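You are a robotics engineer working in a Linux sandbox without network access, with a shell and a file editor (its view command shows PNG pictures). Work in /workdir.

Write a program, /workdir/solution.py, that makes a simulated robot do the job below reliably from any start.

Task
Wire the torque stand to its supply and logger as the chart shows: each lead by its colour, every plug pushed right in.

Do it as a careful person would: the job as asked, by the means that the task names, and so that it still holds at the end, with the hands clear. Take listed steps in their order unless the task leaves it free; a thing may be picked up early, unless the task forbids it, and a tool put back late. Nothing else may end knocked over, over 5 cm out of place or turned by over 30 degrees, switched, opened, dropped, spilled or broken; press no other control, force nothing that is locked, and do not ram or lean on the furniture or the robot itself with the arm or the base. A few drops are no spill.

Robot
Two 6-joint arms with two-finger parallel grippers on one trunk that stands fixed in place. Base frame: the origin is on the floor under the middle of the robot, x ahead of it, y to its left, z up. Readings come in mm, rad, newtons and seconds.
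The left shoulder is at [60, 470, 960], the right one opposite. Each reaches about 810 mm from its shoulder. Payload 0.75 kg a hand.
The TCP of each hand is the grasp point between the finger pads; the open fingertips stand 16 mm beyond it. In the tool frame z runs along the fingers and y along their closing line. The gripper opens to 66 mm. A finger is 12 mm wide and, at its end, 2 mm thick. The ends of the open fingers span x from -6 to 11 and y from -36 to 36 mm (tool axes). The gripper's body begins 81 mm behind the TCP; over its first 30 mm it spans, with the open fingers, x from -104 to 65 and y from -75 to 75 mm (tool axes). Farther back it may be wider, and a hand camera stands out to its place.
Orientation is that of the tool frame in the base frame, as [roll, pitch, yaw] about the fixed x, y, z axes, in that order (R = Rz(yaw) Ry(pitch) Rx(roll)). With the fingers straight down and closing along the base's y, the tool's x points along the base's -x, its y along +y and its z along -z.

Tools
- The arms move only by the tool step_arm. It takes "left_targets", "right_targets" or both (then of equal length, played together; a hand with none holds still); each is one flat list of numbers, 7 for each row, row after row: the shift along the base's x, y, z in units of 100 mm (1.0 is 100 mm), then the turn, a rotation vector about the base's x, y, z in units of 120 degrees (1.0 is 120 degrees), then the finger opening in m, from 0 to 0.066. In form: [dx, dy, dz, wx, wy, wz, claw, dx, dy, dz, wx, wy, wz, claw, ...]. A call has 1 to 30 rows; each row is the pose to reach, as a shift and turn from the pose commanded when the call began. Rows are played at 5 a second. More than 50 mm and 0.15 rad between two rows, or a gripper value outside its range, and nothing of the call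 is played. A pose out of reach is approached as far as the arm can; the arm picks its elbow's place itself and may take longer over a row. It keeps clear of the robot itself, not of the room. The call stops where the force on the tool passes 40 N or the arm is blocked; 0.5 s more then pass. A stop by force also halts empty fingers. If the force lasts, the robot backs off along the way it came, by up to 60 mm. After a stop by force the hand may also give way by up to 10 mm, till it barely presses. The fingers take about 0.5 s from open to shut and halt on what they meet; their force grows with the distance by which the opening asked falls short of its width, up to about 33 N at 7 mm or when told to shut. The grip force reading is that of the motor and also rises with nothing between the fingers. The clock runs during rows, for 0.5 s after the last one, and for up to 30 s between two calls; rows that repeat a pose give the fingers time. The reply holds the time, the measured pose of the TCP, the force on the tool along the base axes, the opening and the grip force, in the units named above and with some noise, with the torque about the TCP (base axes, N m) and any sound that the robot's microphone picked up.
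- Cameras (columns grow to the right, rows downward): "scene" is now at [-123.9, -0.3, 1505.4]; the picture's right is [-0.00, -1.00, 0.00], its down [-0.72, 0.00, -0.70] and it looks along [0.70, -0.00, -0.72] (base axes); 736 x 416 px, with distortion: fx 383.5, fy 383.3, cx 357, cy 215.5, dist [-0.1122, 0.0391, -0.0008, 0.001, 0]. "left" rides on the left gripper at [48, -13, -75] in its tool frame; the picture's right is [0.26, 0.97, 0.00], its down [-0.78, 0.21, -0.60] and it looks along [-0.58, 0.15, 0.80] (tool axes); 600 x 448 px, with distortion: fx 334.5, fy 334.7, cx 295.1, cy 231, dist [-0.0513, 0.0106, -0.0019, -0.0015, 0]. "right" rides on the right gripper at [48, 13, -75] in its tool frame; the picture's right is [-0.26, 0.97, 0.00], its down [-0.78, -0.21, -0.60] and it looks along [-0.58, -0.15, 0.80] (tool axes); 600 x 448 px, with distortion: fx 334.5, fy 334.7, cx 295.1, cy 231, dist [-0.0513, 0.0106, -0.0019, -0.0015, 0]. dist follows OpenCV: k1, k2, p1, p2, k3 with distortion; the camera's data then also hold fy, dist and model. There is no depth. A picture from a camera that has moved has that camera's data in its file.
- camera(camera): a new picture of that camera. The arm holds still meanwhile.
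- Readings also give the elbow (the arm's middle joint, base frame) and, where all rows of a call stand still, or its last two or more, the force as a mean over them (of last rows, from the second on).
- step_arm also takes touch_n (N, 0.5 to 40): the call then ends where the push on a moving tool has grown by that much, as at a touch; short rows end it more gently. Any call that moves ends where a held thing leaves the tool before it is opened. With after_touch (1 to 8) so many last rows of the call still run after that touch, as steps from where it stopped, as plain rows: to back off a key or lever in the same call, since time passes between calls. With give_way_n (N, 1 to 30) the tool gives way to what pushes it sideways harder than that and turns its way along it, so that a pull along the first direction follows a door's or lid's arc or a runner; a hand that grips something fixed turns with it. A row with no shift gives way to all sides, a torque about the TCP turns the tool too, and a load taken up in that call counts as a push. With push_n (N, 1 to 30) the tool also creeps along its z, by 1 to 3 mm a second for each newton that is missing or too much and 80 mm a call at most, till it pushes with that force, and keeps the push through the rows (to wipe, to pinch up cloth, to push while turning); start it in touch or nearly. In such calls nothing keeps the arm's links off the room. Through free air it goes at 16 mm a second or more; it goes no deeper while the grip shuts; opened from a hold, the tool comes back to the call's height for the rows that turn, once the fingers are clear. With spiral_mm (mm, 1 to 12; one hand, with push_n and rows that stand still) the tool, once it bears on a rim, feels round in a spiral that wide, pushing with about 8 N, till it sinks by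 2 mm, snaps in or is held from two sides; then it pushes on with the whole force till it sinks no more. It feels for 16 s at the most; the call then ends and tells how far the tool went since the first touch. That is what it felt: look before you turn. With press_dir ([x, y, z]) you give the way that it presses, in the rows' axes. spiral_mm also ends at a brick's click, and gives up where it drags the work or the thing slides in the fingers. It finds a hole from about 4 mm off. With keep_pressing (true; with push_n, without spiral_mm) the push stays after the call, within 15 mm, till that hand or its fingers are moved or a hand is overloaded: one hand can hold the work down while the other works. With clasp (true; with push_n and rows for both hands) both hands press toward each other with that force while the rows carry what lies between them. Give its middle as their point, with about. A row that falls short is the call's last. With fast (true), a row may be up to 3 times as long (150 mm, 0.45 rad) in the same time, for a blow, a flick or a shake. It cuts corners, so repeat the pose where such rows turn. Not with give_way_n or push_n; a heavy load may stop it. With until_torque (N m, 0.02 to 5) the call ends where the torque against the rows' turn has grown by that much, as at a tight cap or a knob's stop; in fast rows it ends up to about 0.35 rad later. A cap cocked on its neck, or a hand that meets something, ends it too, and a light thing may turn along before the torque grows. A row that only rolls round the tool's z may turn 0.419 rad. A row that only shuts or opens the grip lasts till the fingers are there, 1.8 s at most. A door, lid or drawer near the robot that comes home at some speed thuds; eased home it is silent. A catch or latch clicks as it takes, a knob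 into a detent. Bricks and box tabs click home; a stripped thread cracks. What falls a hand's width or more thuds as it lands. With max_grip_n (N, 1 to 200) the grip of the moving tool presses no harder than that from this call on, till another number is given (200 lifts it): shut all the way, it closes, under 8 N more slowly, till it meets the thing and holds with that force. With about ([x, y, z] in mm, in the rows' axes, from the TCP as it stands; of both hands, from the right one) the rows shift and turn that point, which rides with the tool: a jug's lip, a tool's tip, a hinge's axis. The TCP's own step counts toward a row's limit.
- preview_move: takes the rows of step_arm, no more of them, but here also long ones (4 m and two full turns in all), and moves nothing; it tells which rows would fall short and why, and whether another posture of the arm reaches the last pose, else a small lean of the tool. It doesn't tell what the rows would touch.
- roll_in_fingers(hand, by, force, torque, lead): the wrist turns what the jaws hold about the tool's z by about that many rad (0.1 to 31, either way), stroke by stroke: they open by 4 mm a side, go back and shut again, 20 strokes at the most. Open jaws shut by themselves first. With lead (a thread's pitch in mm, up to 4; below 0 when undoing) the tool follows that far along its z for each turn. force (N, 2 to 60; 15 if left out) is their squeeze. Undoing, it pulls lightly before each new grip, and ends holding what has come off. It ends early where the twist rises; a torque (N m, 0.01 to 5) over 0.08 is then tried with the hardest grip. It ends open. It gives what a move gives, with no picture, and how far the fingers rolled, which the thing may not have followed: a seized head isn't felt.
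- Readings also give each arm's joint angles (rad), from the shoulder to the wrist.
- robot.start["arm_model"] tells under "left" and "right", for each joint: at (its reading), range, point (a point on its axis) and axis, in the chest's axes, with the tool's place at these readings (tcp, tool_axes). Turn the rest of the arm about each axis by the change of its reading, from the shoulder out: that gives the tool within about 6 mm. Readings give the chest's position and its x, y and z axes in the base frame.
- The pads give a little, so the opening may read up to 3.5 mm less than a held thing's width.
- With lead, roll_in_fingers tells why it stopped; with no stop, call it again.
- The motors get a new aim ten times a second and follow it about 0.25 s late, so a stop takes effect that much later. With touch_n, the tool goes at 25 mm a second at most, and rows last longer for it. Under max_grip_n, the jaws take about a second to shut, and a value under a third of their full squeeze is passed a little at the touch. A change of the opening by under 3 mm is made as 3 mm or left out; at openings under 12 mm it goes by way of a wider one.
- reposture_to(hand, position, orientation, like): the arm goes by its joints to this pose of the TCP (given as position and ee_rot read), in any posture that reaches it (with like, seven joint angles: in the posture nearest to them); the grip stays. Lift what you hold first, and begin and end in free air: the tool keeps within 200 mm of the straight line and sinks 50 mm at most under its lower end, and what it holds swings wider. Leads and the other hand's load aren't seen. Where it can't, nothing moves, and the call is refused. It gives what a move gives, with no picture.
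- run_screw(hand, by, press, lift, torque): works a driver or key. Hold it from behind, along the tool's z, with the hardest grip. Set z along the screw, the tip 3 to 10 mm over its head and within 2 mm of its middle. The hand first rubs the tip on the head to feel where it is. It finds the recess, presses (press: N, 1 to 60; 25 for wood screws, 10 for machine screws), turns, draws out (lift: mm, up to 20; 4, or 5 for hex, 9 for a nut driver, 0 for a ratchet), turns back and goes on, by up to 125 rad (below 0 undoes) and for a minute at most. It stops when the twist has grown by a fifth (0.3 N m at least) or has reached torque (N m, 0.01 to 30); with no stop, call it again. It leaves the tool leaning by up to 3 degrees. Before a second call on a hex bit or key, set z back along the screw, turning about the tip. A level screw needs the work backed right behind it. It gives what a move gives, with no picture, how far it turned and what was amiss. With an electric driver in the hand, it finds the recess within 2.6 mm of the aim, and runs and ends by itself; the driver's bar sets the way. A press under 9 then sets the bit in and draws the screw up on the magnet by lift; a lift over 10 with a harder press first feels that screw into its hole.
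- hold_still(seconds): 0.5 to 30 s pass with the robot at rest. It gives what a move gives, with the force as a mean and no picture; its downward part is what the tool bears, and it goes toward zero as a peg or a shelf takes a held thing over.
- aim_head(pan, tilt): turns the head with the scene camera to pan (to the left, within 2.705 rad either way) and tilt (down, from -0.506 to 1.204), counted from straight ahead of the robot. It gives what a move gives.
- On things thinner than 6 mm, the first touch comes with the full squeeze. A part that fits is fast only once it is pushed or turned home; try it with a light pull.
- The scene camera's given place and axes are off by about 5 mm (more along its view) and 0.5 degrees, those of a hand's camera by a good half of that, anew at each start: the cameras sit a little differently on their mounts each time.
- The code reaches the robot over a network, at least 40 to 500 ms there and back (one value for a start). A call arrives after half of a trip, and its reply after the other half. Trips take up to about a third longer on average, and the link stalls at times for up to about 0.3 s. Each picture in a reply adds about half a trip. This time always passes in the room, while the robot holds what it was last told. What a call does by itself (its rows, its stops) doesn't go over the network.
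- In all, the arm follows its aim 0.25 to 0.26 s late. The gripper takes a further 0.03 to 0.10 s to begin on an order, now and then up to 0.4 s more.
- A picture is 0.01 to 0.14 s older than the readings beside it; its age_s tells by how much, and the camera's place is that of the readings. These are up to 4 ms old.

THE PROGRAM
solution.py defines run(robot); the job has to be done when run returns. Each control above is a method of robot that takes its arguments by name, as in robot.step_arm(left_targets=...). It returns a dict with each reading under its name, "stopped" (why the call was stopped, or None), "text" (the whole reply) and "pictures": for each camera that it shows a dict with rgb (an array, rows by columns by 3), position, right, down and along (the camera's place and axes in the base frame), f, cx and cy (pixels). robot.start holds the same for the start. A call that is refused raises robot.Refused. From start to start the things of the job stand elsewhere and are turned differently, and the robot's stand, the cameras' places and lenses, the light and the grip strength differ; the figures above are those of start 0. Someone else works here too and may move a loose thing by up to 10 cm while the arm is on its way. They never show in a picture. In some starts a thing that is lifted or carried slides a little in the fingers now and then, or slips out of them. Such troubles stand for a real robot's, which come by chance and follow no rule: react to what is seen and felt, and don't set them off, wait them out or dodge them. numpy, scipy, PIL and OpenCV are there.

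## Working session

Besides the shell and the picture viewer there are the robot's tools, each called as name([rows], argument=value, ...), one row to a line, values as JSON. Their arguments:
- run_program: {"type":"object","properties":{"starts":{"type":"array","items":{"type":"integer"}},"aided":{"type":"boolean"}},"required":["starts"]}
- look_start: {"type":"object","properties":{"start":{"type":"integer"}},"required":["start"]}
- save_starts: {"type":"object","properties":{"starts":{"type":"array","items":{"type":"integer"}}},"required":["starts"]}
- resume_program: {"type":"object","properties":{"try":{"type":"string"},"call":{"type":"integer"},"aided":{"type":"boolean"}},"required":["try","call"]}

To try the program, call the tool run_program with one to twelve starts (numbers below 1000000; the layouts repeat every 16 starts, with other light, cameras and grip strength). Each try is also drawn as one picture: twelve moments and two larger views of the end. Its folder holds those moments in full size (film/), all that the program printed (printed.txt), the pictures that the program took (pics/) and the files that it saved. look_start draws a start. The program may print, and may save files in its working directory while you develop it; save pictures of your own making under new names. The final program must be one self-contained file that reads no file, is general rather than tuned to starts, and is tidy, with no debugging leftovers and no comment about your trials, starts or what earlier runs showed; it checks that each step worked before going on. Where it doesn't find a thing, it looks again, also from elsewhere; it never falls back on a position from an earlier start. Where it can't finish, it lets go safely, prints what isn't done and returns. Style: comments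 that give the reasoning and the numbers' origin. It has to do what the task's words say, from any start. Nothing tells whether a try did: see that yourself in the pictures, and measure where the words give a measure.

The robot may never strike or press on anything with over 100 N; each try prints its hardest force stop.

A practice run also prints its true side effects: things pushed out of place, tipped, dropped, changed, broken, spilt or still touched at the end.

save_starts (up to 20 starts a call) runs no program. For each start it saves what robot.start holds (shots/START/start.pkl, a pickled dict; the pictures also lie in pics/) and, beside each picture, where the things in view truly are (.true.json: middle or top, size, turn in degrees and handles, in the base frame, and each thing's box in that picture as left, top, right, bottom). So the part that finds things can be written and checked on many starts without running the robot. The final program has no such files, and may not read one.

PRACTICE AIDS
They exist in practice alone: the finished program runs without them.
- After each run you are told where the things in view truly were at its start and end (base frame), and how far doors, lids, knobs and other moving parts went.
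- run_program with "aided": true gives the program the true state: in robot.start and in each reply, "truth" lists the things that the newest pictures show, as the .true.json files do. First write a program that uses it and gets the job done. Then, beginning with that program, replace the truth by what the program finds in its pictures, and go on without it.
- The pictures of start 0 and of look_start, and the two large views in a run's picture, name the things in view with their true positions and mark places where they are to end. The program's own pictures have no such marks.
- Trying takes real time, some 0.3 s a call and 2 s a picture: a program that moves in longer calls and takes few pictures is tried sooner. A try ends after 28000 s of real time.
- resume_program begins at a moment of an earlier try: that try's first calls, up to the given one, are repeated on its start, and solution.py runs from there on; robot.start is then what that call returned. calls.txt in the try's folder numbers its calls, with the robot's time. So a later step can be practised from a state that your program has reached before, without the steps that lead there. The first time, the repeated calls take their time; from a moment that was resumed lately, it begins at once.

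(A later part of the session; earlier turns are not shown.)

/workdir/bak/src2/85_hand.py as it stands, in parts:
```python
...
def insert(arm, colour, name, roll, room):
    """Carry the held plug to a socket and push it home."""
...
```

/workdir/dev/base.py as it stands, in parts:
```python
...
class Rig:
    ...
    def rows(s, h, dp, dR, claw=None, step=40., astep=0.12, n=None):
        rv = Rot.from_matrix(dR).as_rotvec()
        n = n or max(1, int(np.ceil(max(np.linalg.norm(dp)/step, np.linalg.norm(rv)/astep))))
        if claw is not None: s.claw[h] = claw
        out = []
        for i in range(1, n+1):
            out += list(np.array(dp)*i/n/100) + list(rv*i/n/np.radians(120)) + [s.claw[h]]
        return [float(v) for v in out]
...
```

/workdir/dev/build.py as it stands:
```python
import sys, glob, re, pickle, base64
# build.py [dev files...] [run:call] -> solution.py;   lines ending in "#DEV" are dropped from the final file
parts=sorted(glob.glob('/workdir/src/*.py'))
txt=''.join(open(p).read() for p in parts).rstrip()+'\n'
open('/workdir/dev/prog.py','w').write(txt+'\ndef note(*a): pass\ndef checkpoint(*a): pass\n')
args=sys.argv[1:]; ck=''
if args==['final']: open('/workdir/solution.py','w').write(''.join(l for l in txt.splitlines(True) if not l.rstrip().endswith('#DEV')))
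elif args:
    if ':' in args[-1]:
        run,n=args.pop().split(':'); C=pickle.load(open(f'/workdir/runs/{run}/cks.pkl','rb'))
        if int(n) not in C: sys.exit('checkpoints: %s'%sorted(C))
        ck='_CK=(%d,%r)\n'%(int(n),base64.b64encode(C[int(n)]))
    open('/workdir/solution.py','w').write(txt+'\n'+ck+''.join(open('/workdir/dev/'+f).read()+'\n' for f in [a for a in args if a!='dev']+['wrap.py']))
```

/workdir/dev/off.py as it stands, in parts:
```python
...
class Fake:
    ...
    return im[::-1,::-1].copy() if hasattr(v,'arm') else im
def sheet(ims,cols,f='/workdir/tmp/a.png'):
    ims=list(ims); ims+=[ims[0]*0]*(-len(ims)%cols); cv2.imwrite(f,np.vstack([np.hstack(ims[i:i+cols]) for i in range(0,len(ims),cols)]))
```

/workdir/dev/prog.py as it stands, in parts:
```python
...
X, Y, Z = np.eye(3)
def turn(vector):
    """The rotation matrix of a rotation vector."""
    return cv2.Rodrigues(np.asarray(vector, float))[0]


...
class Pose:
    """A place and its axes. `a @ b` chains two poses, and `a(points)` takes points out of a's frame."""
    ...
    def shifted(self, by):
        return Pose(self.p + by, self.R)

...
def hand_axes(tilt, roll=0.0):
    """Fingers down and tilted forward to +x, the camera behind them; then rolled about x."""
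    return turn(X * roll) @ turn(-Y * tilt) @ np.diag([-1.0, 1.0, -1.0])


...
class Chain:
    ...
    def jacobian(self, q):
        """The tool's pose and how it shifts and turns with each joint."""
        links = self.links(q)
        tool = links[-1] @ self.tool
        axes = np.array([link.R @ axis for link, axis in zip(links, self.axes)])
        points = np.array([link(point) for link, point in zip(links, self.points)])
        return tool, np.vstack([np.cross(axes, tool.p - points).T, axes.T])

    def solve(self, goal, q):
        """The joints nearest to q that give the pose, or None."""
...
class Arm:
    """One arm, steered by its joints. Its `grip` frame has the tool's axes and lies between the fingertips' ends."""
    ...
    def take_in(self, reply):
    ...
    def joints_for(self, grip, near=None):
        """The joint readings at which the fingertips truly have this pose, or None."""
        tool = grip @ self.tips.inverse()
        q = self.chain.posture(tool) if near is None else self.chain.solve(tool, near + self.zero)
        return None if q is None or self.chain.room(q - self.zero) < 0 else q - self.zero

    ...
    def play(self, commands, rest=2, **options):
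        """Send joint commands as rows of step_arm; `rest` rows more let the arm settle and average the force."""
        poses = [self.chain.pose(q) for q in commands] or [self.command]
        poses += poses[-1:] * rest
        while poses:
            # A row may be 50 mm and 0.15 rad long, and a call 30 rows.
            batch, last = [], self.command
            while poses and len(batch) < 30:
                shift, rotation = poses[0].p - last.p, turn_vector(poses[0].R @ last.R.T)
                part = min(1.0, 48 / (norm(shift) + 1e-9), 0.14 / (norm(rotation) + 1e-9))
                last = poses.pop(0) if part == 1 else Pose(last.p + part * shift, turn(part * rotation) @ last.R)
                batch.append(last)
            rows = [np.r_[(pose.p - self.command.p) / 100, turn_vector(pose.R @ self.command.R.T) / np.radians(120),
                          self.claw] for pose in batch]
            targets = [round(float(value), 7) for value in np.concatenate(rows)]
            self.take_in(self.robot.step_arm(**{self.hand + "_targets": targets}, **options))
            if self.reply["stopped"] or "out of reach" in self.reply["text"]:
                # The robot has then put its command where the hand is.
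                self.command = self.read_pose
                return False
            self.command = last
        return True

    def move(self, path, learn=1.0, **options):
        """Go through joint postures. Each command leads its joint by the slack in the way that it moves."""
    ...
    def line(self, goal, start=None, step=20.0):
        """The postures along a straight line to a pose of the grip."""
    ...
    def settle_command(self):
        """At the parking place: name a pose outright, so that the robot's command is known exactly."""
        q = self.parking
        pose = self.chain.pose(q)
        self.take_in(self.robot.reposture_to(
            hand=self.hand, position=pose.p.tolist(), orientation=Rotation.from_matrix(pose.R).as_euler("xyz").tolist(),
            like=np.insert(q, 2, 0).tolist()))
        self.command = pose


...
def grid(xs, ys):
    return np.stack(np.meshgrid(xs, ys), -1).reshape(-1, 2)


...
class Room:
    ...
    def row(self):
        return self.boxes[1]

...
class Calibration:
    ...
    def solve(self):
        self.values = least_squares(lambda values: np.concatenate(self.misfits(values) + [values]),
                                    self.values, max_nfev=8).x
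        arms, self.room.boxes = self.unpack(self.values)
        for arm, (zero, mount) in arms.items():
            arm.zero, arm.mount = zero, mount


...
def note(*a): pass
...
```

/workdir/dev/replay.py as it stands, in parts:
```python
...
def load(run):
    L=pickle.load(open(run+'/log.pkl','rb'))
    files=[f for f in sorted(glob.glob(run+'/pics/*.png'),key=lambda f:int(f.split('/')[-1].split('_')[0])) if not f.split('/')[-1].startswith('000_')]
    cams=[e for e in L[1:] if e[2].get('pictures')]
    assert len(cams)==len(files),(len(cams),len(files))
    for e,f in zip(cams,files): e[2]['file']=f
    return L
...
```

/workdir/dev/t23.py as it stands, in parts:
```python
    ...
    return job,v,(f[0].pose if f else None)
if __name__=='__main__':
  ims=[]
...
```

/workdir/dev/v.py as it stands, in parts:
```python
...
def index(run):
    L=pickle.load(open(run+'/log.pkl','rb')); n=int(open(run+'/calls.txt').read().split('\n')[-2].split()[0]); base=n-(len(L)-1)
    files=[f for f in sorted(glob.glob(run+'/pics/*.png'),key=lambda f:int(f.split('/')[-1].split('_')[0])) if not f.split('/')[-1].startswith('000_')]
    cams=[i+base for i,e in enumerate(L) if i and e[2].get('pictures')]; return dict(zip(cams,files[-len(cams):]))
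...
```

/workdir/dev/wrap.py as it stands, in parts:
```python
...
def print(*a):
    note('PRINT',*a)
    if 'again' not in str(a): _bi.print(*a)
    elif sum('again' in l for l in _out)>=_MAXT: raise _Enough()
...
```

```bash
cd /workdir; cat dev/replay.py; python3 - <<'P'
import pickle
L=pickle.load(open('runs/021_start6/log.pkl','rb'))
print(L[228][1]); print(L[228][2]['text'])
P
```

```text
import sys,pickle,glob,numpy as np,cv2; sys.path.insert(0,'/workdir/dev')
class End(BaseException): pass
def load(run):
    L=pickle.load(open(run+'/log.pkl','rb'))
    files=[f for f in sorted(glob.glob(run+'/pics/*.png'),key=lambda f:int(f.split('/')[-1].split('_')[0])) if not f.split('/')[-1].startswith('000_')]
    cams=[e for e in L[1:] if e[2].get('pictures')]
    assert len(cams)==len(files),(len(cams),len(files))
    for e,f in zip(cams,files): e[2]['file']=f
    return L
def pic(e):
    (c,p),=e[2]['pictures'].items(); return {**p,'rgb':cv2.imread(e[2]['file'])[...,::-1].copy()}
class Replay:
    class Refused(Exception): pass
    def __init__(s,run,upto=10**9): s.L=load(run); s.start=s.L[0][2]; s.i=0; s.upto=min(upto,len(s.L)-1)
    def __getattr__(s,name):
        def f(**kw):
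            if s.i>=s.upto: raise End()
            s.i+=1; n,k,r=s.L[s.i]
            if n!=name or set(k)!=set(kw): print('DIVERGED at',s.i,n,name); raise End()
            if r.get('pictures'): r={**r,'pictures':{list(r['pictures'])[0]:pic(s.L[s.i])}}
            return r
        return f
{'left_targets': [0.0503611, 0.0968668, 0.0055309, -0.0030104, -0.0022876, 0.0004983, 0.0, 0.0503611, 0.0968668, 0.0055309, -0.0030104, -0.0022876, 0.0004983, 0.0, 0.0503611, 0.0968668, 0.0055309, -0.0030104, -0.0022876, 0.0004983, 0.0]}
time: 451.1
left_position: [490.1, 84.9, 784.1]
left_ee_rot: [-3.023, 0.335, -3.123]
left_ft_force: [5.1, -6.3, -3.2]
left_mean force: [5.41, -5.96, -2.36]
left_ft_torque: [0.11, 0.05, 0.03]
left_width: 11.9
left_grasp_force: 25.9
left_joint angles: [0.782, 0.803, 0.0, 1.309, -0.232, 0.723, 0.93]
left_elbow: [242.1, 289.1, 1126.0]
right_position: [249.9, -479.1, 1080.3]
right_ee_rot: [-3.14, 0.007, -3.14]
right_ft_force: [0.0, -0.2, 2.2]
right_mean force: [-0.14, 0.18, 1.45]
right_ft_torque: [0.02, -0.09, -0.01]
right_width: 27.0
right_grasp_force: 0.0
right_joint angles: [-0.047, -0.562, 0.0, 2.018, -0.002, 1.679, -0.049]
right_elbow: [-49.1, -464.8, 1246.0]
left joints allow a turn about the tool's z of: [4.014, -2.094]
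chest position: [0.1, 0.0, 960.0]
chest axes: [[1.0, 0.0, 0.0], [0.0, 1.0, 0.0], [0.0, 0.0, 1.0]]
head pan, tilt: [0.251, 1.0]
```

```bash
cd /workdir; cat > dev/id1.py <<'P'
from off import *
def joints(run):
    "per call: hand, q, command q, tau, info"
    L=pickle.load(open(run+'/log.pkl','rb')); rob=Fake(L[0][2]); A={h:Arm(rob,h) for h in ('left','right')}; out=[]; since={'left':0,'right':0}
    for i,(n,kw,r) in enumerate(L):
        if n=='reposture_to':
            a=A[kw['hand']]; a.take_in(r); a.command=Pose(kw['position'],Rotation.from_euler('xyz',kw['orientation']).as_matrix()); since[a.hand]=0
        if n!='step_arm': continue
        h='left' if 'left_targets' in kw else 'right'; a=A[h]; q0=a.q; a.take_in(r); rows=np.reshape(kw[h+'_targets'],(-1,7)); row=rows[-1]
        a.command=Pose(a.command.p+row[:3]*100,turn(row[3:6]*np.radians(120))@a.command.R); since[h]+=1
        stop=bool(r['stopped']) or 'out of reach' in r['text']
        if stop: a.command=a.read_pose
        c=a.chain.solve(a.command,a.q)
        if c is None: continue
        _,J=a.chain.jacobian(a.q); tau=-J.T@np.r_[a.force,np.array(r[h+'_ft_torque'])*1000]/1000
        out.append(dict(i=i,hand=h,q=a.q,dq=a.q-q0,c=c,tau=tau,since=since[h],stop=stop,F=a.force,width=a.width,p=a.read_pose.p,touch='touch_n' in kw,rows=len(rows),t=r['time']))
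    return out,A
if __name__=='__main__':
    import matplotlib; matplotlib.use('Agg'); import matplotlib.pyplot as plt
    D,A=joints('runs/'+sys.argv[1]); fig,ax=plt.subplots(2,3,figsize=(15,9))
    D=[d for d in D if d['hand']==sys.argv[2] and not d['stop']]
    for j in range(6):
        a=ax.flat[j]; a.scatter([d['tau'][j] for d in D],[(d['c']-d['q'])[j] for d in D],c=[d['p'][0] for d in D],s=6); a.set_title(str(j)); a.grid()
    plt.tight_layout(); plt.savefig('tmp/a.png',dpi=80)
P
python3 -c "import matplotlib; print(matplotlib.__version__)"; python3 dev/build.py; python3 dev/id1.py 021_start6 left
```

```text
Traceback (most recent call last):
  File "<string>", line 1, in <module>
    import matplotlib; print(matplotlib.__version__)
    ^^^^^^^^^^^^^^^^^
ModuleNotFoundError: No module named 'matplotlib'
Traceback (most recent call last):
  File "/workdir/dev/id1.py", line 19, in <module>
    import matplotlib; matplotlib.use('Agg'); import matplotlib.pyplot as plt
    ^^^^^^^^^^^^^^^^^
ModuleNotFoundError: No module named 'matplotlib'
```

```bash
cd /workdir; cat dev/sc.py | head -30; cat > dev/plot.py <<'P'
import numpy as np, cv2
def scatter(x,y,c=None,title='',w=440,h=320,line=False,xr=None,yr=None):
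    x,y=np.array(x,float),np.array(y,float); im=np.full((h,w,3),255,np.uint8)
    x0,x1=xr or np.percentile(x,[0.2,99.8]); y0,y1=yr or np.percentile(y,[0.2,99.8])
    X=lambda v:int(45+(v-x0)/(x1-x0+1e-12)*(w-55)); Y=lambda v:int(h-20-(v-y0)/(y1-y0+1e-12)*(h-40))
    def ticks(a,b):
        s=10**np.floor(np.log10((b-a)/4+1e-12)); s*=[k for k in (1,2,5,10) if (b-a)/(s*k)<=9][0]; return np.arange(np.ceil(a/s),np.floor(b/s)+1)*s
    for t in ticks(x0,x1): cv2.line(im,(X(t),20),(X(t),h-20),(225,)*3 if t else (150,)*3); cv2.putText(im,'%.3g'%t,(X(t)-10,h-6),0,.35,(0,0,0))
    for t in ticks(y0,y1): cv2.line(im,(45,Y(t)),(w-10,Y(t)),(225,)*3 if t else (150,)*3); cv2.putText(im,'%.3g'%t,(2,Y(t)+3),0,.35,(0,0,0))
    if c is None: col=np.tile([200,0,0],(len(x),1))
    else:
        c=np.array(c,float); a,b=np.percentile(c,[1,99]); col=cv2.applyColorMap(np.uint8(np.clip((c-a)/(b-a+1e-12),0,1)*255)[:,None],cv2.COLORMAP_JET)[:,0]; title+=' [%.3g..%.3g]'%(a,b)
    for k in range(len(x)):
        if np.isfinite(x[k]+y[k]):
            cv2.circle(im,(X(x[k]),Y(y[k])),2,[int(v) for v in col[k]],-1)
            if line and k: cv2.line(im,(X(x[k-1]),Y(y[k-1])),(X(x[k]),Y(y[k])),[int(v) for v in col[k]])
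    cv2.putText(im,title,(50,14),0,.45,(0,0,0)); return im
P
python3 - <<'P'
import re
s=open('/workdir/dev/id1.py').read(); s=s[:s.index("if __name__")]+'''if __name__=='__main__':
    from plot import *
    D,A=joints('runs/'+sys.argv[1]); D=[d for d in D if d['hand']==sys.argv[2] and not d['stop']]
    sheet([scatter([d['tau'][j] for d in D],[(d['c']-d['q'])[j] for d in D],[d['q'][1] for d in D],str(j)) for j in range(6)],3)
'''
open('/workdir/dev/id1.py','w').write(s)
P
python3 dev/id1.py 021_start6 left
```

```text
from off import *
import json
def scenes():
    for s in range(16):
        run=f'runs/004_start{s}' if s<7 else f'runs/014_start{s}'
        L=pickle.load(open(run+'/log.pkl','rb')) if s<7 else load(run)
        e=[e for e in L if e[0]=='camera' and e[1]['camera']=='scene'][0]
        v=View(e[2]['pictures']['scene'] if s<7 else pic(e))
        T=e[2].get('truth')
        if T is None:
            T={(t['name'],tuple(t['centre'])):t for f in glob.glob(f'shots/{s}/pics/*.true.json') for t in json.load(open(f))['things']}.values()
        yield s,v,[t for t in T if 'plug' in t['name']]
def ortho(v,im=None,step=1.5,x0=580,x1=220,y0=520,y1=-480):
    x,y=np.meshgrid(np.arange(x0,x1,-step),np.arange(y0,y1,-step),indexing='ij')
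    return np.nan_to_num(v.sample(v.project(np.stack([x,y,x*0+746],-1)),im))
if __name__=='__main__':
    C={c:[] for c in CHART}; ims=[]
    for s,v,T in scenes():
        w=np.float32(greenness(v.rgb)>.9); bg=cv2.GaussianBlur(v.rgb*w[...,None],(0,0),7)/(cv2.GaussianBlur(w,(0,0),7)[...,None]+1e-4)
        for t in T:
            c=t['name'].split()[0]; u,w_=np.int32(v.project(t['centre'])+.5); win=np.s_[w_-5:w_+6,u-5:u+6]
            d=((v.rgb-bg)/bg[...,1:2])[win].reshape(-1,3); k=dict(red=[1,-1,0],blue=[-.3,-.3,1],yellow=[1,.3,-1],white=[1,.5,1],black=[-.5,-1,-.5])[c]
            C[c].append(d[np.argsort(d@k)[-6:]].mean(0))
        print(s,len(T),bg[int(v.project([400,0,740])[1]),370],end='; ')
        if s in (2,5,10,12,14,15): ims.append(np.uint8(ortho(v)[...,::-1]))
    for c in C: print(c,np.percentile(C[c],[10,50,90],axis=0).tolist().__repr__()[:0],*np.percentile(C[c],[10,50,90],axis=0))
    sheet(ims,2)
```

View /workdir/tmp/a.png

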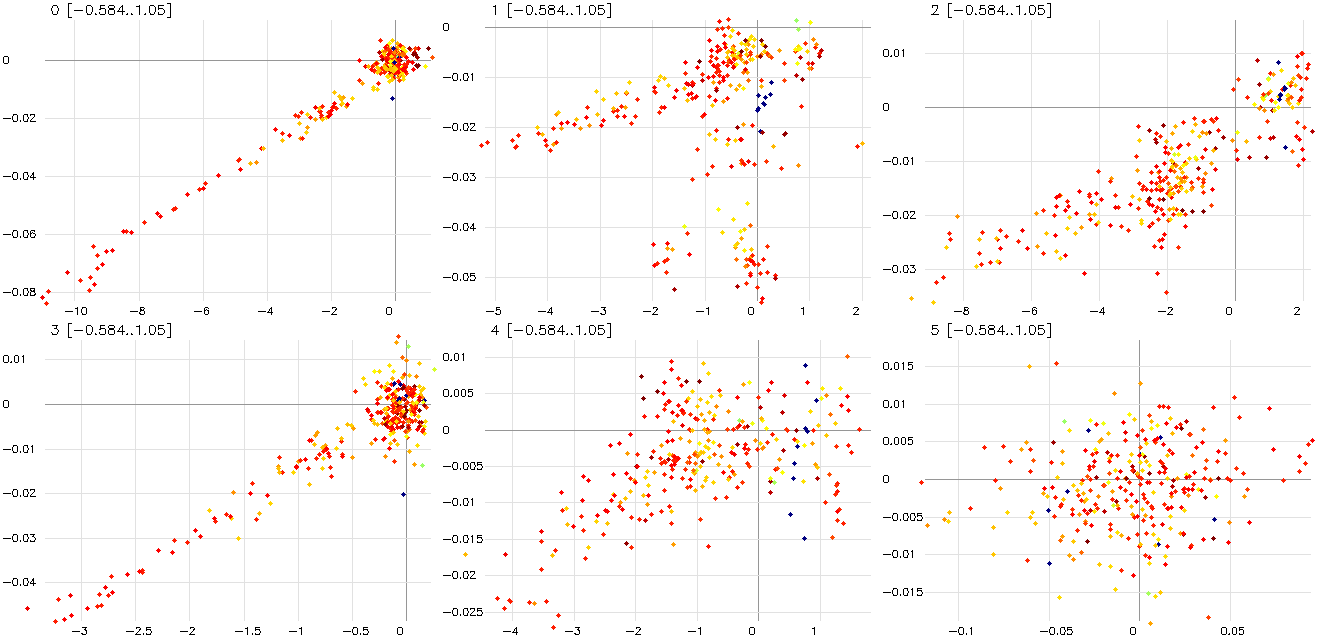

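```bash
cd /workdir; cat > dev/id2.py <<'P'
from id1 import *
D,A=joints('runs/'+sys.argv[1]); a,b=map(int,sys.argv[2:4]); np.set_printoptions(precision=1,formatter={'float':lambda v:'%6.1f'%v})
last=None
for d in D:
    if a<=d['i']<=b: print(d['i'],d['since'],'dq',d['dq']*1000,'e',(d['c']-d['q'])*1000,'F',d['F'])
P
python3 dev/id2.py 021_start6 214 262
```

```text
215 8 dq [ 520.4  167.4 -588.1 -801.4   90.0 2905.4] e [   4.4   -4.9  -18.9   -3.8   -1.1    5.3] F [  -4.2    4.5    0.3]
216 9 dq [  36.2  144.2   -1.0 -107.7 -153.9  280.6] e [   1.9   -8.2    2.6   -0.7   -5.3    2.6] F [   1.4   -1.0    1.5]
218 10 dq [ -38.8   44.1  -89.8   61.8    7.3  -94.9] e [   0.1   -5.7  -18.8    0.4    3.9   -2.7] F [  -4.5    4.3    1.4]
219 11 dq [ -13.2   26.8  -54.1   15.3   19.7  -30.5] e [  -1.3   -8.9  -13.5   -3.5    2.4    0.1] F [  -5.0    5.3    0.6]
221 12 dq [ -17.2   -1.0   -2.3   27.3  -28.0  -23.2] e [  -2.7  -29.5  -12.9    3.3    0.0   -5.0] F [  -2.9    2.5   -0.4]
222 13 dq [  -5.6    7.7  -11.3   10.1    8.5  -14.1] e [  -1.3   -9.8  -11.8   -1.6    2.1    1.3] F [  -5.5    5.8    0.8]
223 14 dq [  -2.3    5.5  -15.0    1.3    9.4   -6.6] e [  -1.2  -12.2   -4.8   -6.1   -4.1    9.7] F [  -6.2    5.4    0.7]
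224 15 dq [  -0.2    6.7  -10.4    5.0    7.4   -0.0] e [  -3.7  -14.3   -3.5   -7.8  -11.6    6.0] F [  -9.0    6.7    1.9]
225 16 dq [  -0.0   -0.0   -0.7   -0.3    0.9    1.0] e [ -17.7  -20.7   -2.7  -16.1  -16.0    2.3] F [  -6.2    0.1    0.1]
226 17 dq [   2.0    0.5   -0.8   -6.2    2.5    5.2] e [  -0.9  -19.6   -4.3    4.4   -2.0   -3.5] F [  -1.8    1.2    0.2]
227 18 dq [  12.2   -1.2   34.8   -8.7   -7.2   21.3] e [   3.0  -46.5    3.5   -3.7   -8.5    3.2] F [   5.7   -5.7   -2.0]
228 19 dq [ -14.6  -14.5   32.1    5.0  -27.0  -12.1] e [  -2.9  -47.4    1.3   -3.6   -7.3   -2.5] F [   5.4   -6.0   -2.4]
229 20 dq [  -5.0   -4.0  -10.9   -3.2   -3.2  -14.0] e [  -2.1  -46.9  -13.8   -1.0   -3.3    4.0] F [   0.0   -0.6   -3.0]
230 21 dq [  -4.5   -0.1  -10.4    3.9    6.9    6.2] e [  -0.2  -47.4  -13.0   -0.9    0.1   -0.7] F [  -1.6    1.1   -2.9]
231 22 dq [  -0.7    1.0   -2.1    3.0    2.2   -2.7] e [  -2.1  -13.9  -19.8   -1.5    1.5   -6.1] F [  -4.2    3.4   -0.0]
232 23 dq [   0.1   -0.8    0.6   -4.5   -0.4    1.2] e [ -15.7  -19.3  -18.4   -8.1   -6.1   -3.3] F [  -9.4    3.0   -1.7]
233 24 dq [  -0.1   -0.2    0.9    0.8   -1.0   -2.5] e [ -16.2  -18.0  -21.4   -8.4   -4.3   -2.0] F [  -7.9    2.4    0.6]
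234 25 dq [   0.2    0.3   -0.4    0.8   -1.0    1.5] e [   0.6  -28.2   -5.4   -3.9   -0.1    1.8] F [   0.9   -1.4    0.1]
235 26 dq [  14.2  -14.3   35.9  -16.3   -9.3   28.3] e [   1.2  -47.5    1.9    2.4   -8.9   -2.1] F [   5.7   -5.7   -2.1]
236 27 dq [  -5.8   -0.8  -13.4    9.2   -1.7  -14.6] e [  -1.9  -24.4  -14.5    0.7    1.4   -3.2] F [  -3.3    2.6   -0.9]
237 28 dq [  -2.9    5.2  -20.7    9.7   14.5  -14.0] e [  -2.2  -11.1   -5.4   -4.3   -6.6    1.2] F [  -5.8    5.2    0.7]
238 29 dq [  -2.7    4.7   -2.6   -2.0   -0.6    1.1] e [  -2.4  -10.6   -2.5   -4.0   -9.4   -3.5] F [  -2.9    2.6    1.3]
239 30 dq [  -0.9    3.0   -3.5    3.6   -0.3   -5.3] e [  -4.2   -9.1  -12.0   -3.3   -5.3   -3.3] F [  -7.0    5.1    0.9]
240 31 dq [  -0.4    1.1   -2.1   -0.0    1.8   -3.3] e [ -17.4  -17.1   -9.0  -14.1  -12.9    3.4] F [  -8.4    2.1   -0.9]
241 32 dq [   0.7    0.5   -1.0   -1.5    5.1    2.0] e [   0.2  -27.9   -2.0   -2.0   -9.3    0.4] F [  -2.4    2.1   -0.8]
242 33 dq [  13.3   -9.1   27.7  -13.2   -6.6   25.7] e [   1.7  -52.0   10.0   -0.5  -12.4   -0.8] F [   6.0   -5.6   -2.2]
243 34 dq [  -5.5    0.0   -0.1    7.7   -9.6   -8.3] e [  -3.4  -45.6    4.1   -4.7  -10.0   -1.6] F [   4.6   -5.4   -2.0]
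244 35 dq [  -4.3    1.5   -9.8   -1.2   -3.3   -3.7] e [  -3.4   -9.8   -8.5   -1.3   -4.5   -5.4] F [  -5.0    4.9    0.8]
245 36 dq [  -2.5    2.9   -3.5    1.3    0.1   -3.4] e [  -4.0   -8.3  -13.7   -0.2    2.3  -10.1] F [  -5.7    5.2    0.6]
246 37 dq [  -1.7    2.6   -5.3    4.9    3.1   -7.3] e [  -5.1   -6.3  -17.4   -2.8    2.8   -7.9] F [  -7.0    5.8    1.1]
247 38 dq [  -0.8   -0.0   -0.1   -1.4   -0.3   -6.5] e [ -17.9  -13.2  -16.3  -12.1   -4.5    2.1] F [ -10.1    2.5   -1.9]
248 39 dq [   0.2    2.5   -6.9    3.0    8.8   -0.3] e [ -18.8  -14.5  -11.7  -14.5  -12.3    1.1] F [ -12.3    4.0   -0.7]
249 40 dq [   0.4    0.0   -0.5   -0.1    0.5    0.4] e [  -0.2  -27.5   -2.5   -4.2   -6.5   -0.4] F [  -2.6    2.4    0.3]
250 41 dq [  14.6  -11.1   32.5  -15.1  -10.4   28.6] e [   1.0  -51.2    7.7   -0.3  -12.5   -3.1] F [   5.6   -5.9   -2.5]
251 42 dq [  -6.2   -1.0   -0.2    5.9   -2.1  -12.2] e [  -4.6  -49.0  -13.0   -0.9    0.3   -3.8] F [  -0.5    0.1   -2.9]
252 43 dq [  -5.8   -0.4   -4.3    3.1   -0.8   -8.9] e [  -3.1  -30.4  -19.7    0.4    5.4   -1.5] F [  -2.3    2.2   -1.3]
253 44 dq [  -1.3    2.7  -20.0    3.1   13.2    1.9] e [  -4.0   -9.5  -15.2    1.0   -4.3   -7.2] F [  -7.2    5.6    0.6]
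254 45 dq [   0.2    0.9   -2.2    0.5    2.6   -0.3] e [  -6.9   -5.9  -21.9    2.9   -3.4  -12.0] F [ -10.4    6.7    1.7]
255 46 dq [  -0.5    2.4   -5.4    4.0    4.4   -0.7] e [ -19.4  -16.2  -13.7  -12.6  -16.2   -6.7] F [ -11.6    3.2    0.3]
256 47 dq [   3.5    0.0    0.8   -6.6   -3.3   11.4] e [  -3.4  -27.5   -7.9    4.1   -2.7  -10.7] F [  -0.5   -1.3    0.0]
257 48 dq [  10.7  -13.8   37.0   -9.7  -18.8   23.0] e [   3.5  -46.4   -2.8   -3.9   -2.2    0.4] F [   5.6   -5.9   -2.4]
258 49 dq [  -7.3   -0.9   -0.1    3.9   -6.0  -17.0] e [  -3.9   -1.3  -25.8    1.4    2.2   -8.8] F [  -4.3    3.9    1.2]
259 50 dq [  -4.2   10.6  -23.8    4.5   12.3  -13.2] e [  -3.4   -6.3  -12.9    1.0   -5.3   -5.9] F [  -5.8    5.1    1.1]
260 51 dq [  -2.0    8.9   -6.1    1.1    1.5   -3.7] e [  -4.0   -7.6  -14.1    2.6   -4.2   -7.3] F [  -5.9    5.3    1.0]
261 52 dq [  -1.2    4.5   -8.5    5.8    3.2   -5.8] e [  -5.6   -7.6  -14.6   -0.8   -3.9   -6.6] F [  -7.5    6.3    1.3]
262 53 dq [  -0.9    0.7   -1.4    0.6    0.5   -1.5] e [ -18.8  -14.4  -14.0  -11.8  -11.2   -2.6] F [  -9.3    2.8    0.6]
```

```bash
cd /workdir; cat dev/e4.py; for r in runs/00[2-9]* runs/01[0-3]*; do echo $r $(wc -l < $r/calls.txt) $(grep -l -i "spiral\|felt\|sank" $r/*.txt); done; head -5 runs/005_start0/calls.txt
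```

```text
def plugs(r):
    return [(t['name'], t['centre'], t['yaw'], t['tilt']) for t in r.get('truth', []) if 'plug' in t['name']]
def held(g, h):
    r = g.call('camera', camera=h); p,_ = g.pose(h)
    t = min(plugs(r), key=lambda t: np.linalg.norm(np.array(t[1])-p)); print('   held', t, 'tcp', p, np.round(np.degrees(g.r[h+'_ee_rot']),1))
    return np.array(t[1])
def txt(r): print('\n'.join(l for l in r['text'].split('\n') if not l.startswith(('right_','chest','head','left_elbow','left joints'))))
def run(robot):
    g = Rig(robot)
    try:
        g.claw['left'] = 0.
        g.goto('left', [470, 370, 790], tool_rot(-0.06, 0.4))
        for X in (480, 490, 496, 502):
            c = held(g, 'left')
            g.shift('left', np.array([X, 374, 780]) - c)
        c = held(g, 'left')
        g.goto('right', [440, 120, 810], tool_rot(1.3, 0.9))
        g.call('camera', camera='right')
        r = g.shift('left', [0,0,0], n=3, push_n=25, spiral_mm=5, press_dir=[1,0,0]); txt(r)
        c = held(g, 'left')
        g.call('camera', camera='right')
        r = g.shift('left', [0,0,0], n=10, push_n=30, press_dir=[1,0,0]); txt(r)
        c = held(g, 'left')
        g.call('camera', camera='right')
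        r = g.shift('left', [0,0,0], n=2, claw=0.035); txt(r)
        c = held(g, 'left')
        g.shift('left', [-10,0,40])
        c = held(g, 'left')
        g.call('camera', camera='right')
    finally:
        g.save()
runs/002_start1
runs/003_start0 35
runs/004_start0 4
runs/004_start1 4
runs/004_start2 4
runs/004_start3 4
runs/004_start4 4
runs/004_start5 4
runs/004_start6 4
runs/004_start7 4
runs/005_start0 20
runs/006_start0 41
runs/007_start0 133
runs/007_start16 133
runs/008_start0 150
runs/009_start0 126
runs/009_start16 126
runs/009_start32 126
runs/010_start0 48
runs/011_start0 59
runs/011_start7 14
runs/012_start0 100
runs/012_start7 9
runs/013_start7 20
1 2.6 s step_arm
2 5.6 s step_arm
3 5.8 s camera
4 7.0 s step_arm
5 7.9 s step_armbash: runs/002_start1/calls.txt: No such file or directory
grep: runs/002_start1/*.txt: No such file or directory
```

```bash
cd /workdir; for r in runs/00[3-9]* runs/01[0-3]*; do python3 - $r <<'P'
import sys,pickle,os
f=sys.argv[1]+'/log.pkl'
if os.path.exists(f):
    L=pickle.load(open(f,'rb'))
    for i,e in enumerate(L):
        if e[1] and ('spiral_mm' in e[1] or 'push_n' in e[1] or 'give_way_n' in e[1]): print(f,i,{k:v for k,v in e[1].items() if 'targets' not in k},e[2]['text'][:420].replace('\n',' | '))
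P
done; cat runs/005_start0/printed.txt | head -70 | cut -c1-200
```

```text
runs/006_start0/log.pkl 13 {'push_n': 25, 'spiral_mm': 5, 'press_dir': [1, 0, 0]} time: 44.4 | left_position: [502.6, 371.0, 788.3] | left_ee_rot: [3.102, 0.361, 3.053] | left_ft_force: [-8.9, -5.3, -0.1] | left_mean force: [-13.51, 1.9, -0.04] | left_ft_torque: [0.07, 0.3, -0.12] | left_width: 11.8 | left_grasp_force: 33.3 | left_joint angles: [0.265, 0.466, 0.0, 1.958, -0.276, 0.382, 0.421] | left_elbow: [240.9, 421.1, 1201.1] | right_position: [434.4, 117.0, 801.1] | right_ee_rot: [3.131, 0.887, -1.85] | right_ft_forc
runs/006_start0/log.pkl 16 {'push_n': 30, 'press_dir': [1, 0, 0]} time: 47.4 | left_position: [509.6, 372.4, 780.7] | left_ee_rot: [3.098, 0.323, 3.054] | left_ft_force: [-32.9, -0.9, -0.2] | left_mean force: [-30.27, -1.59, 2.09] | left_ft_torque: [-0.02, 0.08, -0.11] | left_width: 11.9 | left_grasp_force: 33.0 | left_joint angles: [0.255, 0.51, 0.0, 1.901, -0.23, 0.431, 0.37] | left_elbow: [252.1, 420.1, 1193.0] | right_position: [434.4, 117.0, 801.1] | right_ee_rot: [3.131, 0.887, -1.85] | right_ft_for
```

```bash
cd /workdir; python3 - <<'P'
import pickle
L=pickle.load(open('runs/006_start0/log.pkl','rb'))
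for i in (9,10,11,12,13,14,16): print(i,L[i][0],[l for l in L[i][2]['text'].split('\n') if not l.startswith(('right_','chest','head','left_elbow','left joints','left_joint','left_ft','left_wi','left_gr'))] if L[i][0]!='camera' else '', {k:v for k,v in L[i][2].items() if k not in('text','pictures','truth') and not k.startswith(('left','right','chest','head'))})
P
cut -c1-220 runs/006_start0/printed.txt | head -60
```

```text
9 step_arm ['time: 22.6', 'left_position: [501.1, 369.0, 792.2]', 'left_ee_rot: [3.139, 0.4, 3.084]'] {'stopped': None, 'time': 22.6}
10 camera  {'stopped': None, 'taken': ''}
11 step_arm ['time: 27.0', 'left_position: [501.1, 369.3, 792.0]', 'left_ee_rot: [3.141, 0.398, 3.084]', "right joints allow a turn about the tool's z of: [4.189, -1.92]"] {'stopped': None, 'time': 27.0}
12 camera  {'stopped': None, 'taken': ''}
13 step_arm ['time: 44.4', 'left_position: [502.6, 371.0, 788.3]', 'left_ee_rot: [3.102, 0.361, 3.053]', 'left_mean force: [-13.51, 1.9, -0.04]', 'the left tool went since the first touch: [0.9, 1.3, -1.7]'] {'stopped': None, 'time': 44.4, 'the left tool went since the first touch': [0.9, 1.3, -1.7]}
14 camera  {'stopped': None, 'taken': ''}
16 step_arm ['time: 47.4', 'left_position: [509.6, 372.4, 780.7]', 'left_ee_rot: [3.098, 0.323, 3.054]', 'left_mean force: [-30.27, -1.59, 2.09]'] {'stopped': None, 'time': 47.4}
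```

```bash
cd /workdir; python3 - <<'P'
import pickle,numpy as np
np.set_printoptions(precision=1,suppress=True)
for run in ('021_start6','021_start0'):
    L=pickle.load(open(f'runs/{run}/log.pkl','rb'))
    for i,(n,k,r) in enumerate(L):
        if n=='reposture_to' and i<400:
            h=k['hand']; b=L[i-1][2]; print(i,h,'before',np.array(b[h+'_position'])-k['position'],'after',np.array(r[h+'_position'])-k['position'],'dt %.1f'%(r['time']-b['time']))
print(L[2][2]['text'])
P
```

```text
2 left before [-2.7 -0.4 11.6] after [-0.7  0.5  1.6] dt 0.9
4 right before [-1.7 -0.1 13.3] after [-1.5 -0.2  1.4] dt 0.9
33 left before [-1.8 -1.1  8.8] after [-0.8 -0.7  1.3] dt 0.9
62 right before [-2.6  0.5  4. ] after [-0.1  0.6  0.1] dt 0.9
68 right before [-1.8  1.1  3.3] after [-1.2  0.6  1.1] dt 0.8
90 left before [0.  0.4 4.6] after [0.  0.3 1.5] dt 0.9
130 left before [-3.2 -0.5  6.1] after [-0.9  0.2  1.4] dt 0.9
152 left before [-2.6 -0.5  2.9] after [-0.6  0.1 -0.3] dt 0.8
202 right before [0.1 1.7 0.9] after [-0.2  1.   0.5] dt 0.8
310 left before [-4.6  0.3  5.5] after [-1.   0.4 -0.6] dt 0.9
351 left before [-1.5 -0.6  5.3] after [0.  0.  1.1] dt 0.9
2 left before [-5.5  3.2 11.1] after [-1.3  0.3  1.5] dt 0.9
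4 right before [-3.8 -2.9 11.4] after [-1.8 -0.3  1.4] dt 0.9
34 left before [-0.7 -1.8  3.2] after [0.1 0.  1.4] dt 0.9
61 right before [-2.7 -0.   6. ] after [-1.5  0.3  0.9] dt 0.8
124 right before [-0.4 -2.   0.3] after [-1.6 -0.8 -1.5] dt 0.9
144 left before [-2.4  1.7  3. ] after [-0.6  0.5  0. ] dt 0.9
198 left before [-2.  -2.4  5.4] after [-0.6 -0.4  0.9] dt 0.8
237 left before [-4.3 -0.7  3.3] after [-1.3 -0.3 -1.7] dt 0.9
282 left before [-2.8  0.8  3.4] after [-0.7  0.4 -0.2] dt 0.9
306 left before [-2.   0.5  2.6] after [-1.  -0.3 -0.6] dt 0.8
364 right before [-3.4 -0.7  4.3] after [-0.6 -0.   0.2] dt 0.9
time: 3.9
left_position: [248.7, 480.3, 1081.5]
left_ee_rot: [3.14, 0.002, -3.138]
left_ft_force: [-0.8, 0.3, 2.0]
left_ft_torque: [-0.04, 0.16, -0.04]
left_width: 66.0
left_grasp_force: 0.1
left_joint angles: [-0.052, -0.56, 0.0, 2.012, -0.002, 1.689, -0.051]
left_elbow: [-48.9, 464.1, 1246.0]
right_position: [275.8, -89.7, 1084.6]
right_ee_rot: [-3.131, -0.004, -3.141]
right_ft_force: [-1.4, -2.9, -2.8]
right_ft_torque: [0.12, -0.05, -0.01]
right_width: 66.0
right_grasp_force: 0.2
right_joint angles: [1.054, 0.295, 0.0, 1.093, 0.0, 1.765, 1.054]
right_elbow: [131.0, -344.1, 1230.2]
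chest position: [-0.0, -0.1, 960.1]
chest axes: [[1.0, 0.0, 0.0], [0.0, 1.0, 0.0], [0.0, 0.0, 1.0]]
head pan, tilt: [-0.003, 0.799]
```

```bash
cd /workdir; cat > dev/g1.py <<'P'
def run(robot):
    import pickle
    a=Arm(robot,'left'); a.move([a.parking],learn=0.); a.settle_command()
    home=Pose((400,120,860),hand_axes(0.38)); a.move([a.joints_for(home.shifted((-30,0,0)))])
    def step(d,rows=1,rest=0,**k):
        r=[list(np.array(d)*(i+1)/rows/100)+[0,0,0,a.claw] for i in range(rows)]; r+=r[-1:]*rest
        a.take_in(robot.step_arm(left_targets=[float(v) for x in r for v in x],**k)); a.command=a.command.shifted(d)
    note('A'); 
    for _ in range(3): step((8,0,0))
    for _ in range(12): step((0,0,0))
    note('A2')
    for _ in range(3): robot.hold_still(seconds=3)
    note('B')
    for _ in range(30): step((1,0,0))
    step((-50,0,0),2); step((20,0,0),2); note('C')
    for _ in range(15): step((2,0,0),1,2)
    step((-50,0,0),2); step((20,0,0),2); note('D')
    for _ in range(15): step((2,0,0),8,0)
    note('E')
    for _ in range(10): step((-30,0,0),2); step((30,0,0),10)
    note('F')
    for _ in range(10): step((-30,0,0),2); step((30,0,0),1)
    note('G'); step((-50,0,0),2); step((20,0,0),2)
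    for _ in range(15):
        p=a.command=a.command.shifted((2,0,0))
        a.take_in(robot.reposture_to(hand='left',position=p.p.tolist(),orientation=Rotation.from_matrix(p.R).as_euler('xyz').tolist(),like=np.insert(a.q,2,0).tolist()))
P
python3 dev/build.py g1.py
```

```text
(no output)
```

run_program(starts=[0])

```text
start 0: the program ran to its end; ended at 182 s after 142 calls; force stops 0; side effects: none; picture: runs/022_start0/film.png
truly, at the start (base frame, mm): red lead middle [357.0, 430.0, 743.0]; red plug middle [374.0, 298.0, 746.0], turned 16.0 degrees; red plug middle [411.0, 309.0, 746.0], turned 16.0 degrees; blue lead middle [491.0, 354.0, 743.0]; blue plug middle [439.0, 232.0, 746.0], turned -26.0 degrees; blue plug middle [473.0, 216.0, 746.0], turned -26.0 degrees; black lead middle [395.0, -9.0, 742.0]; black plug middle [432.0, 109.0, 746.0], turned 32.0 degrees; black plug middle [465.0, 128.0, 746.0], turned 32.0 degrees; yellow lead middle [447.0, -124.0, 743.0]; yellow plug middle [421.0, 3.0, 746.0], turned 3.0 degrees; yellow plug middle [459.0, 5.0, 746.0], turned 3.0 degrees; white lead middle [416.0, -304.0, 743.0]; white plug middle [365.0, -180.0, 746.0], turned 14.0 degrees; white plug middle [402.0, -171.0, 746.0], turned 14.0 degrees
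truly, at the end (base frame, mm): red lead middle [357.0, 430.0, 743.0]; red plug middle [374.0, 298.0, 746.0], turned 16.0 degrees; red plug middle [411.0, 309.0, 746.0], turned 16.0 degrees; blue lead middle [491.0, 354.0, 743.0]; blue plug middle [439.0, 232.0, 746.0], turned -26.0 degrees; blue plug middle [473.0, 216.0, 746.0], turned -26.0 degrees; black lead middle [395.0, -9.0, 742.0]; black plug middle [432.0, 109.0, 746.0], turned 32.0 degrees; black plug middle [465.0, 128.0, 746.0], turned 32.0 degrees; yellow lead middle [447.0, -124.0, 743.0]; yellow plug middle [421.0, 3.0, 746.0], turned 3.0 degrees; yellow plug middle [459.0, 5.0, 746.0], turned 3.0 degrees; white lead middle [416.0, -304.0, 743.0]; white plug middle [365.0, -180.0, 746.0], turned 14.0 degrees; white plug middle [402.0, -171.0, 746.0], turned 14.0 degrees
```

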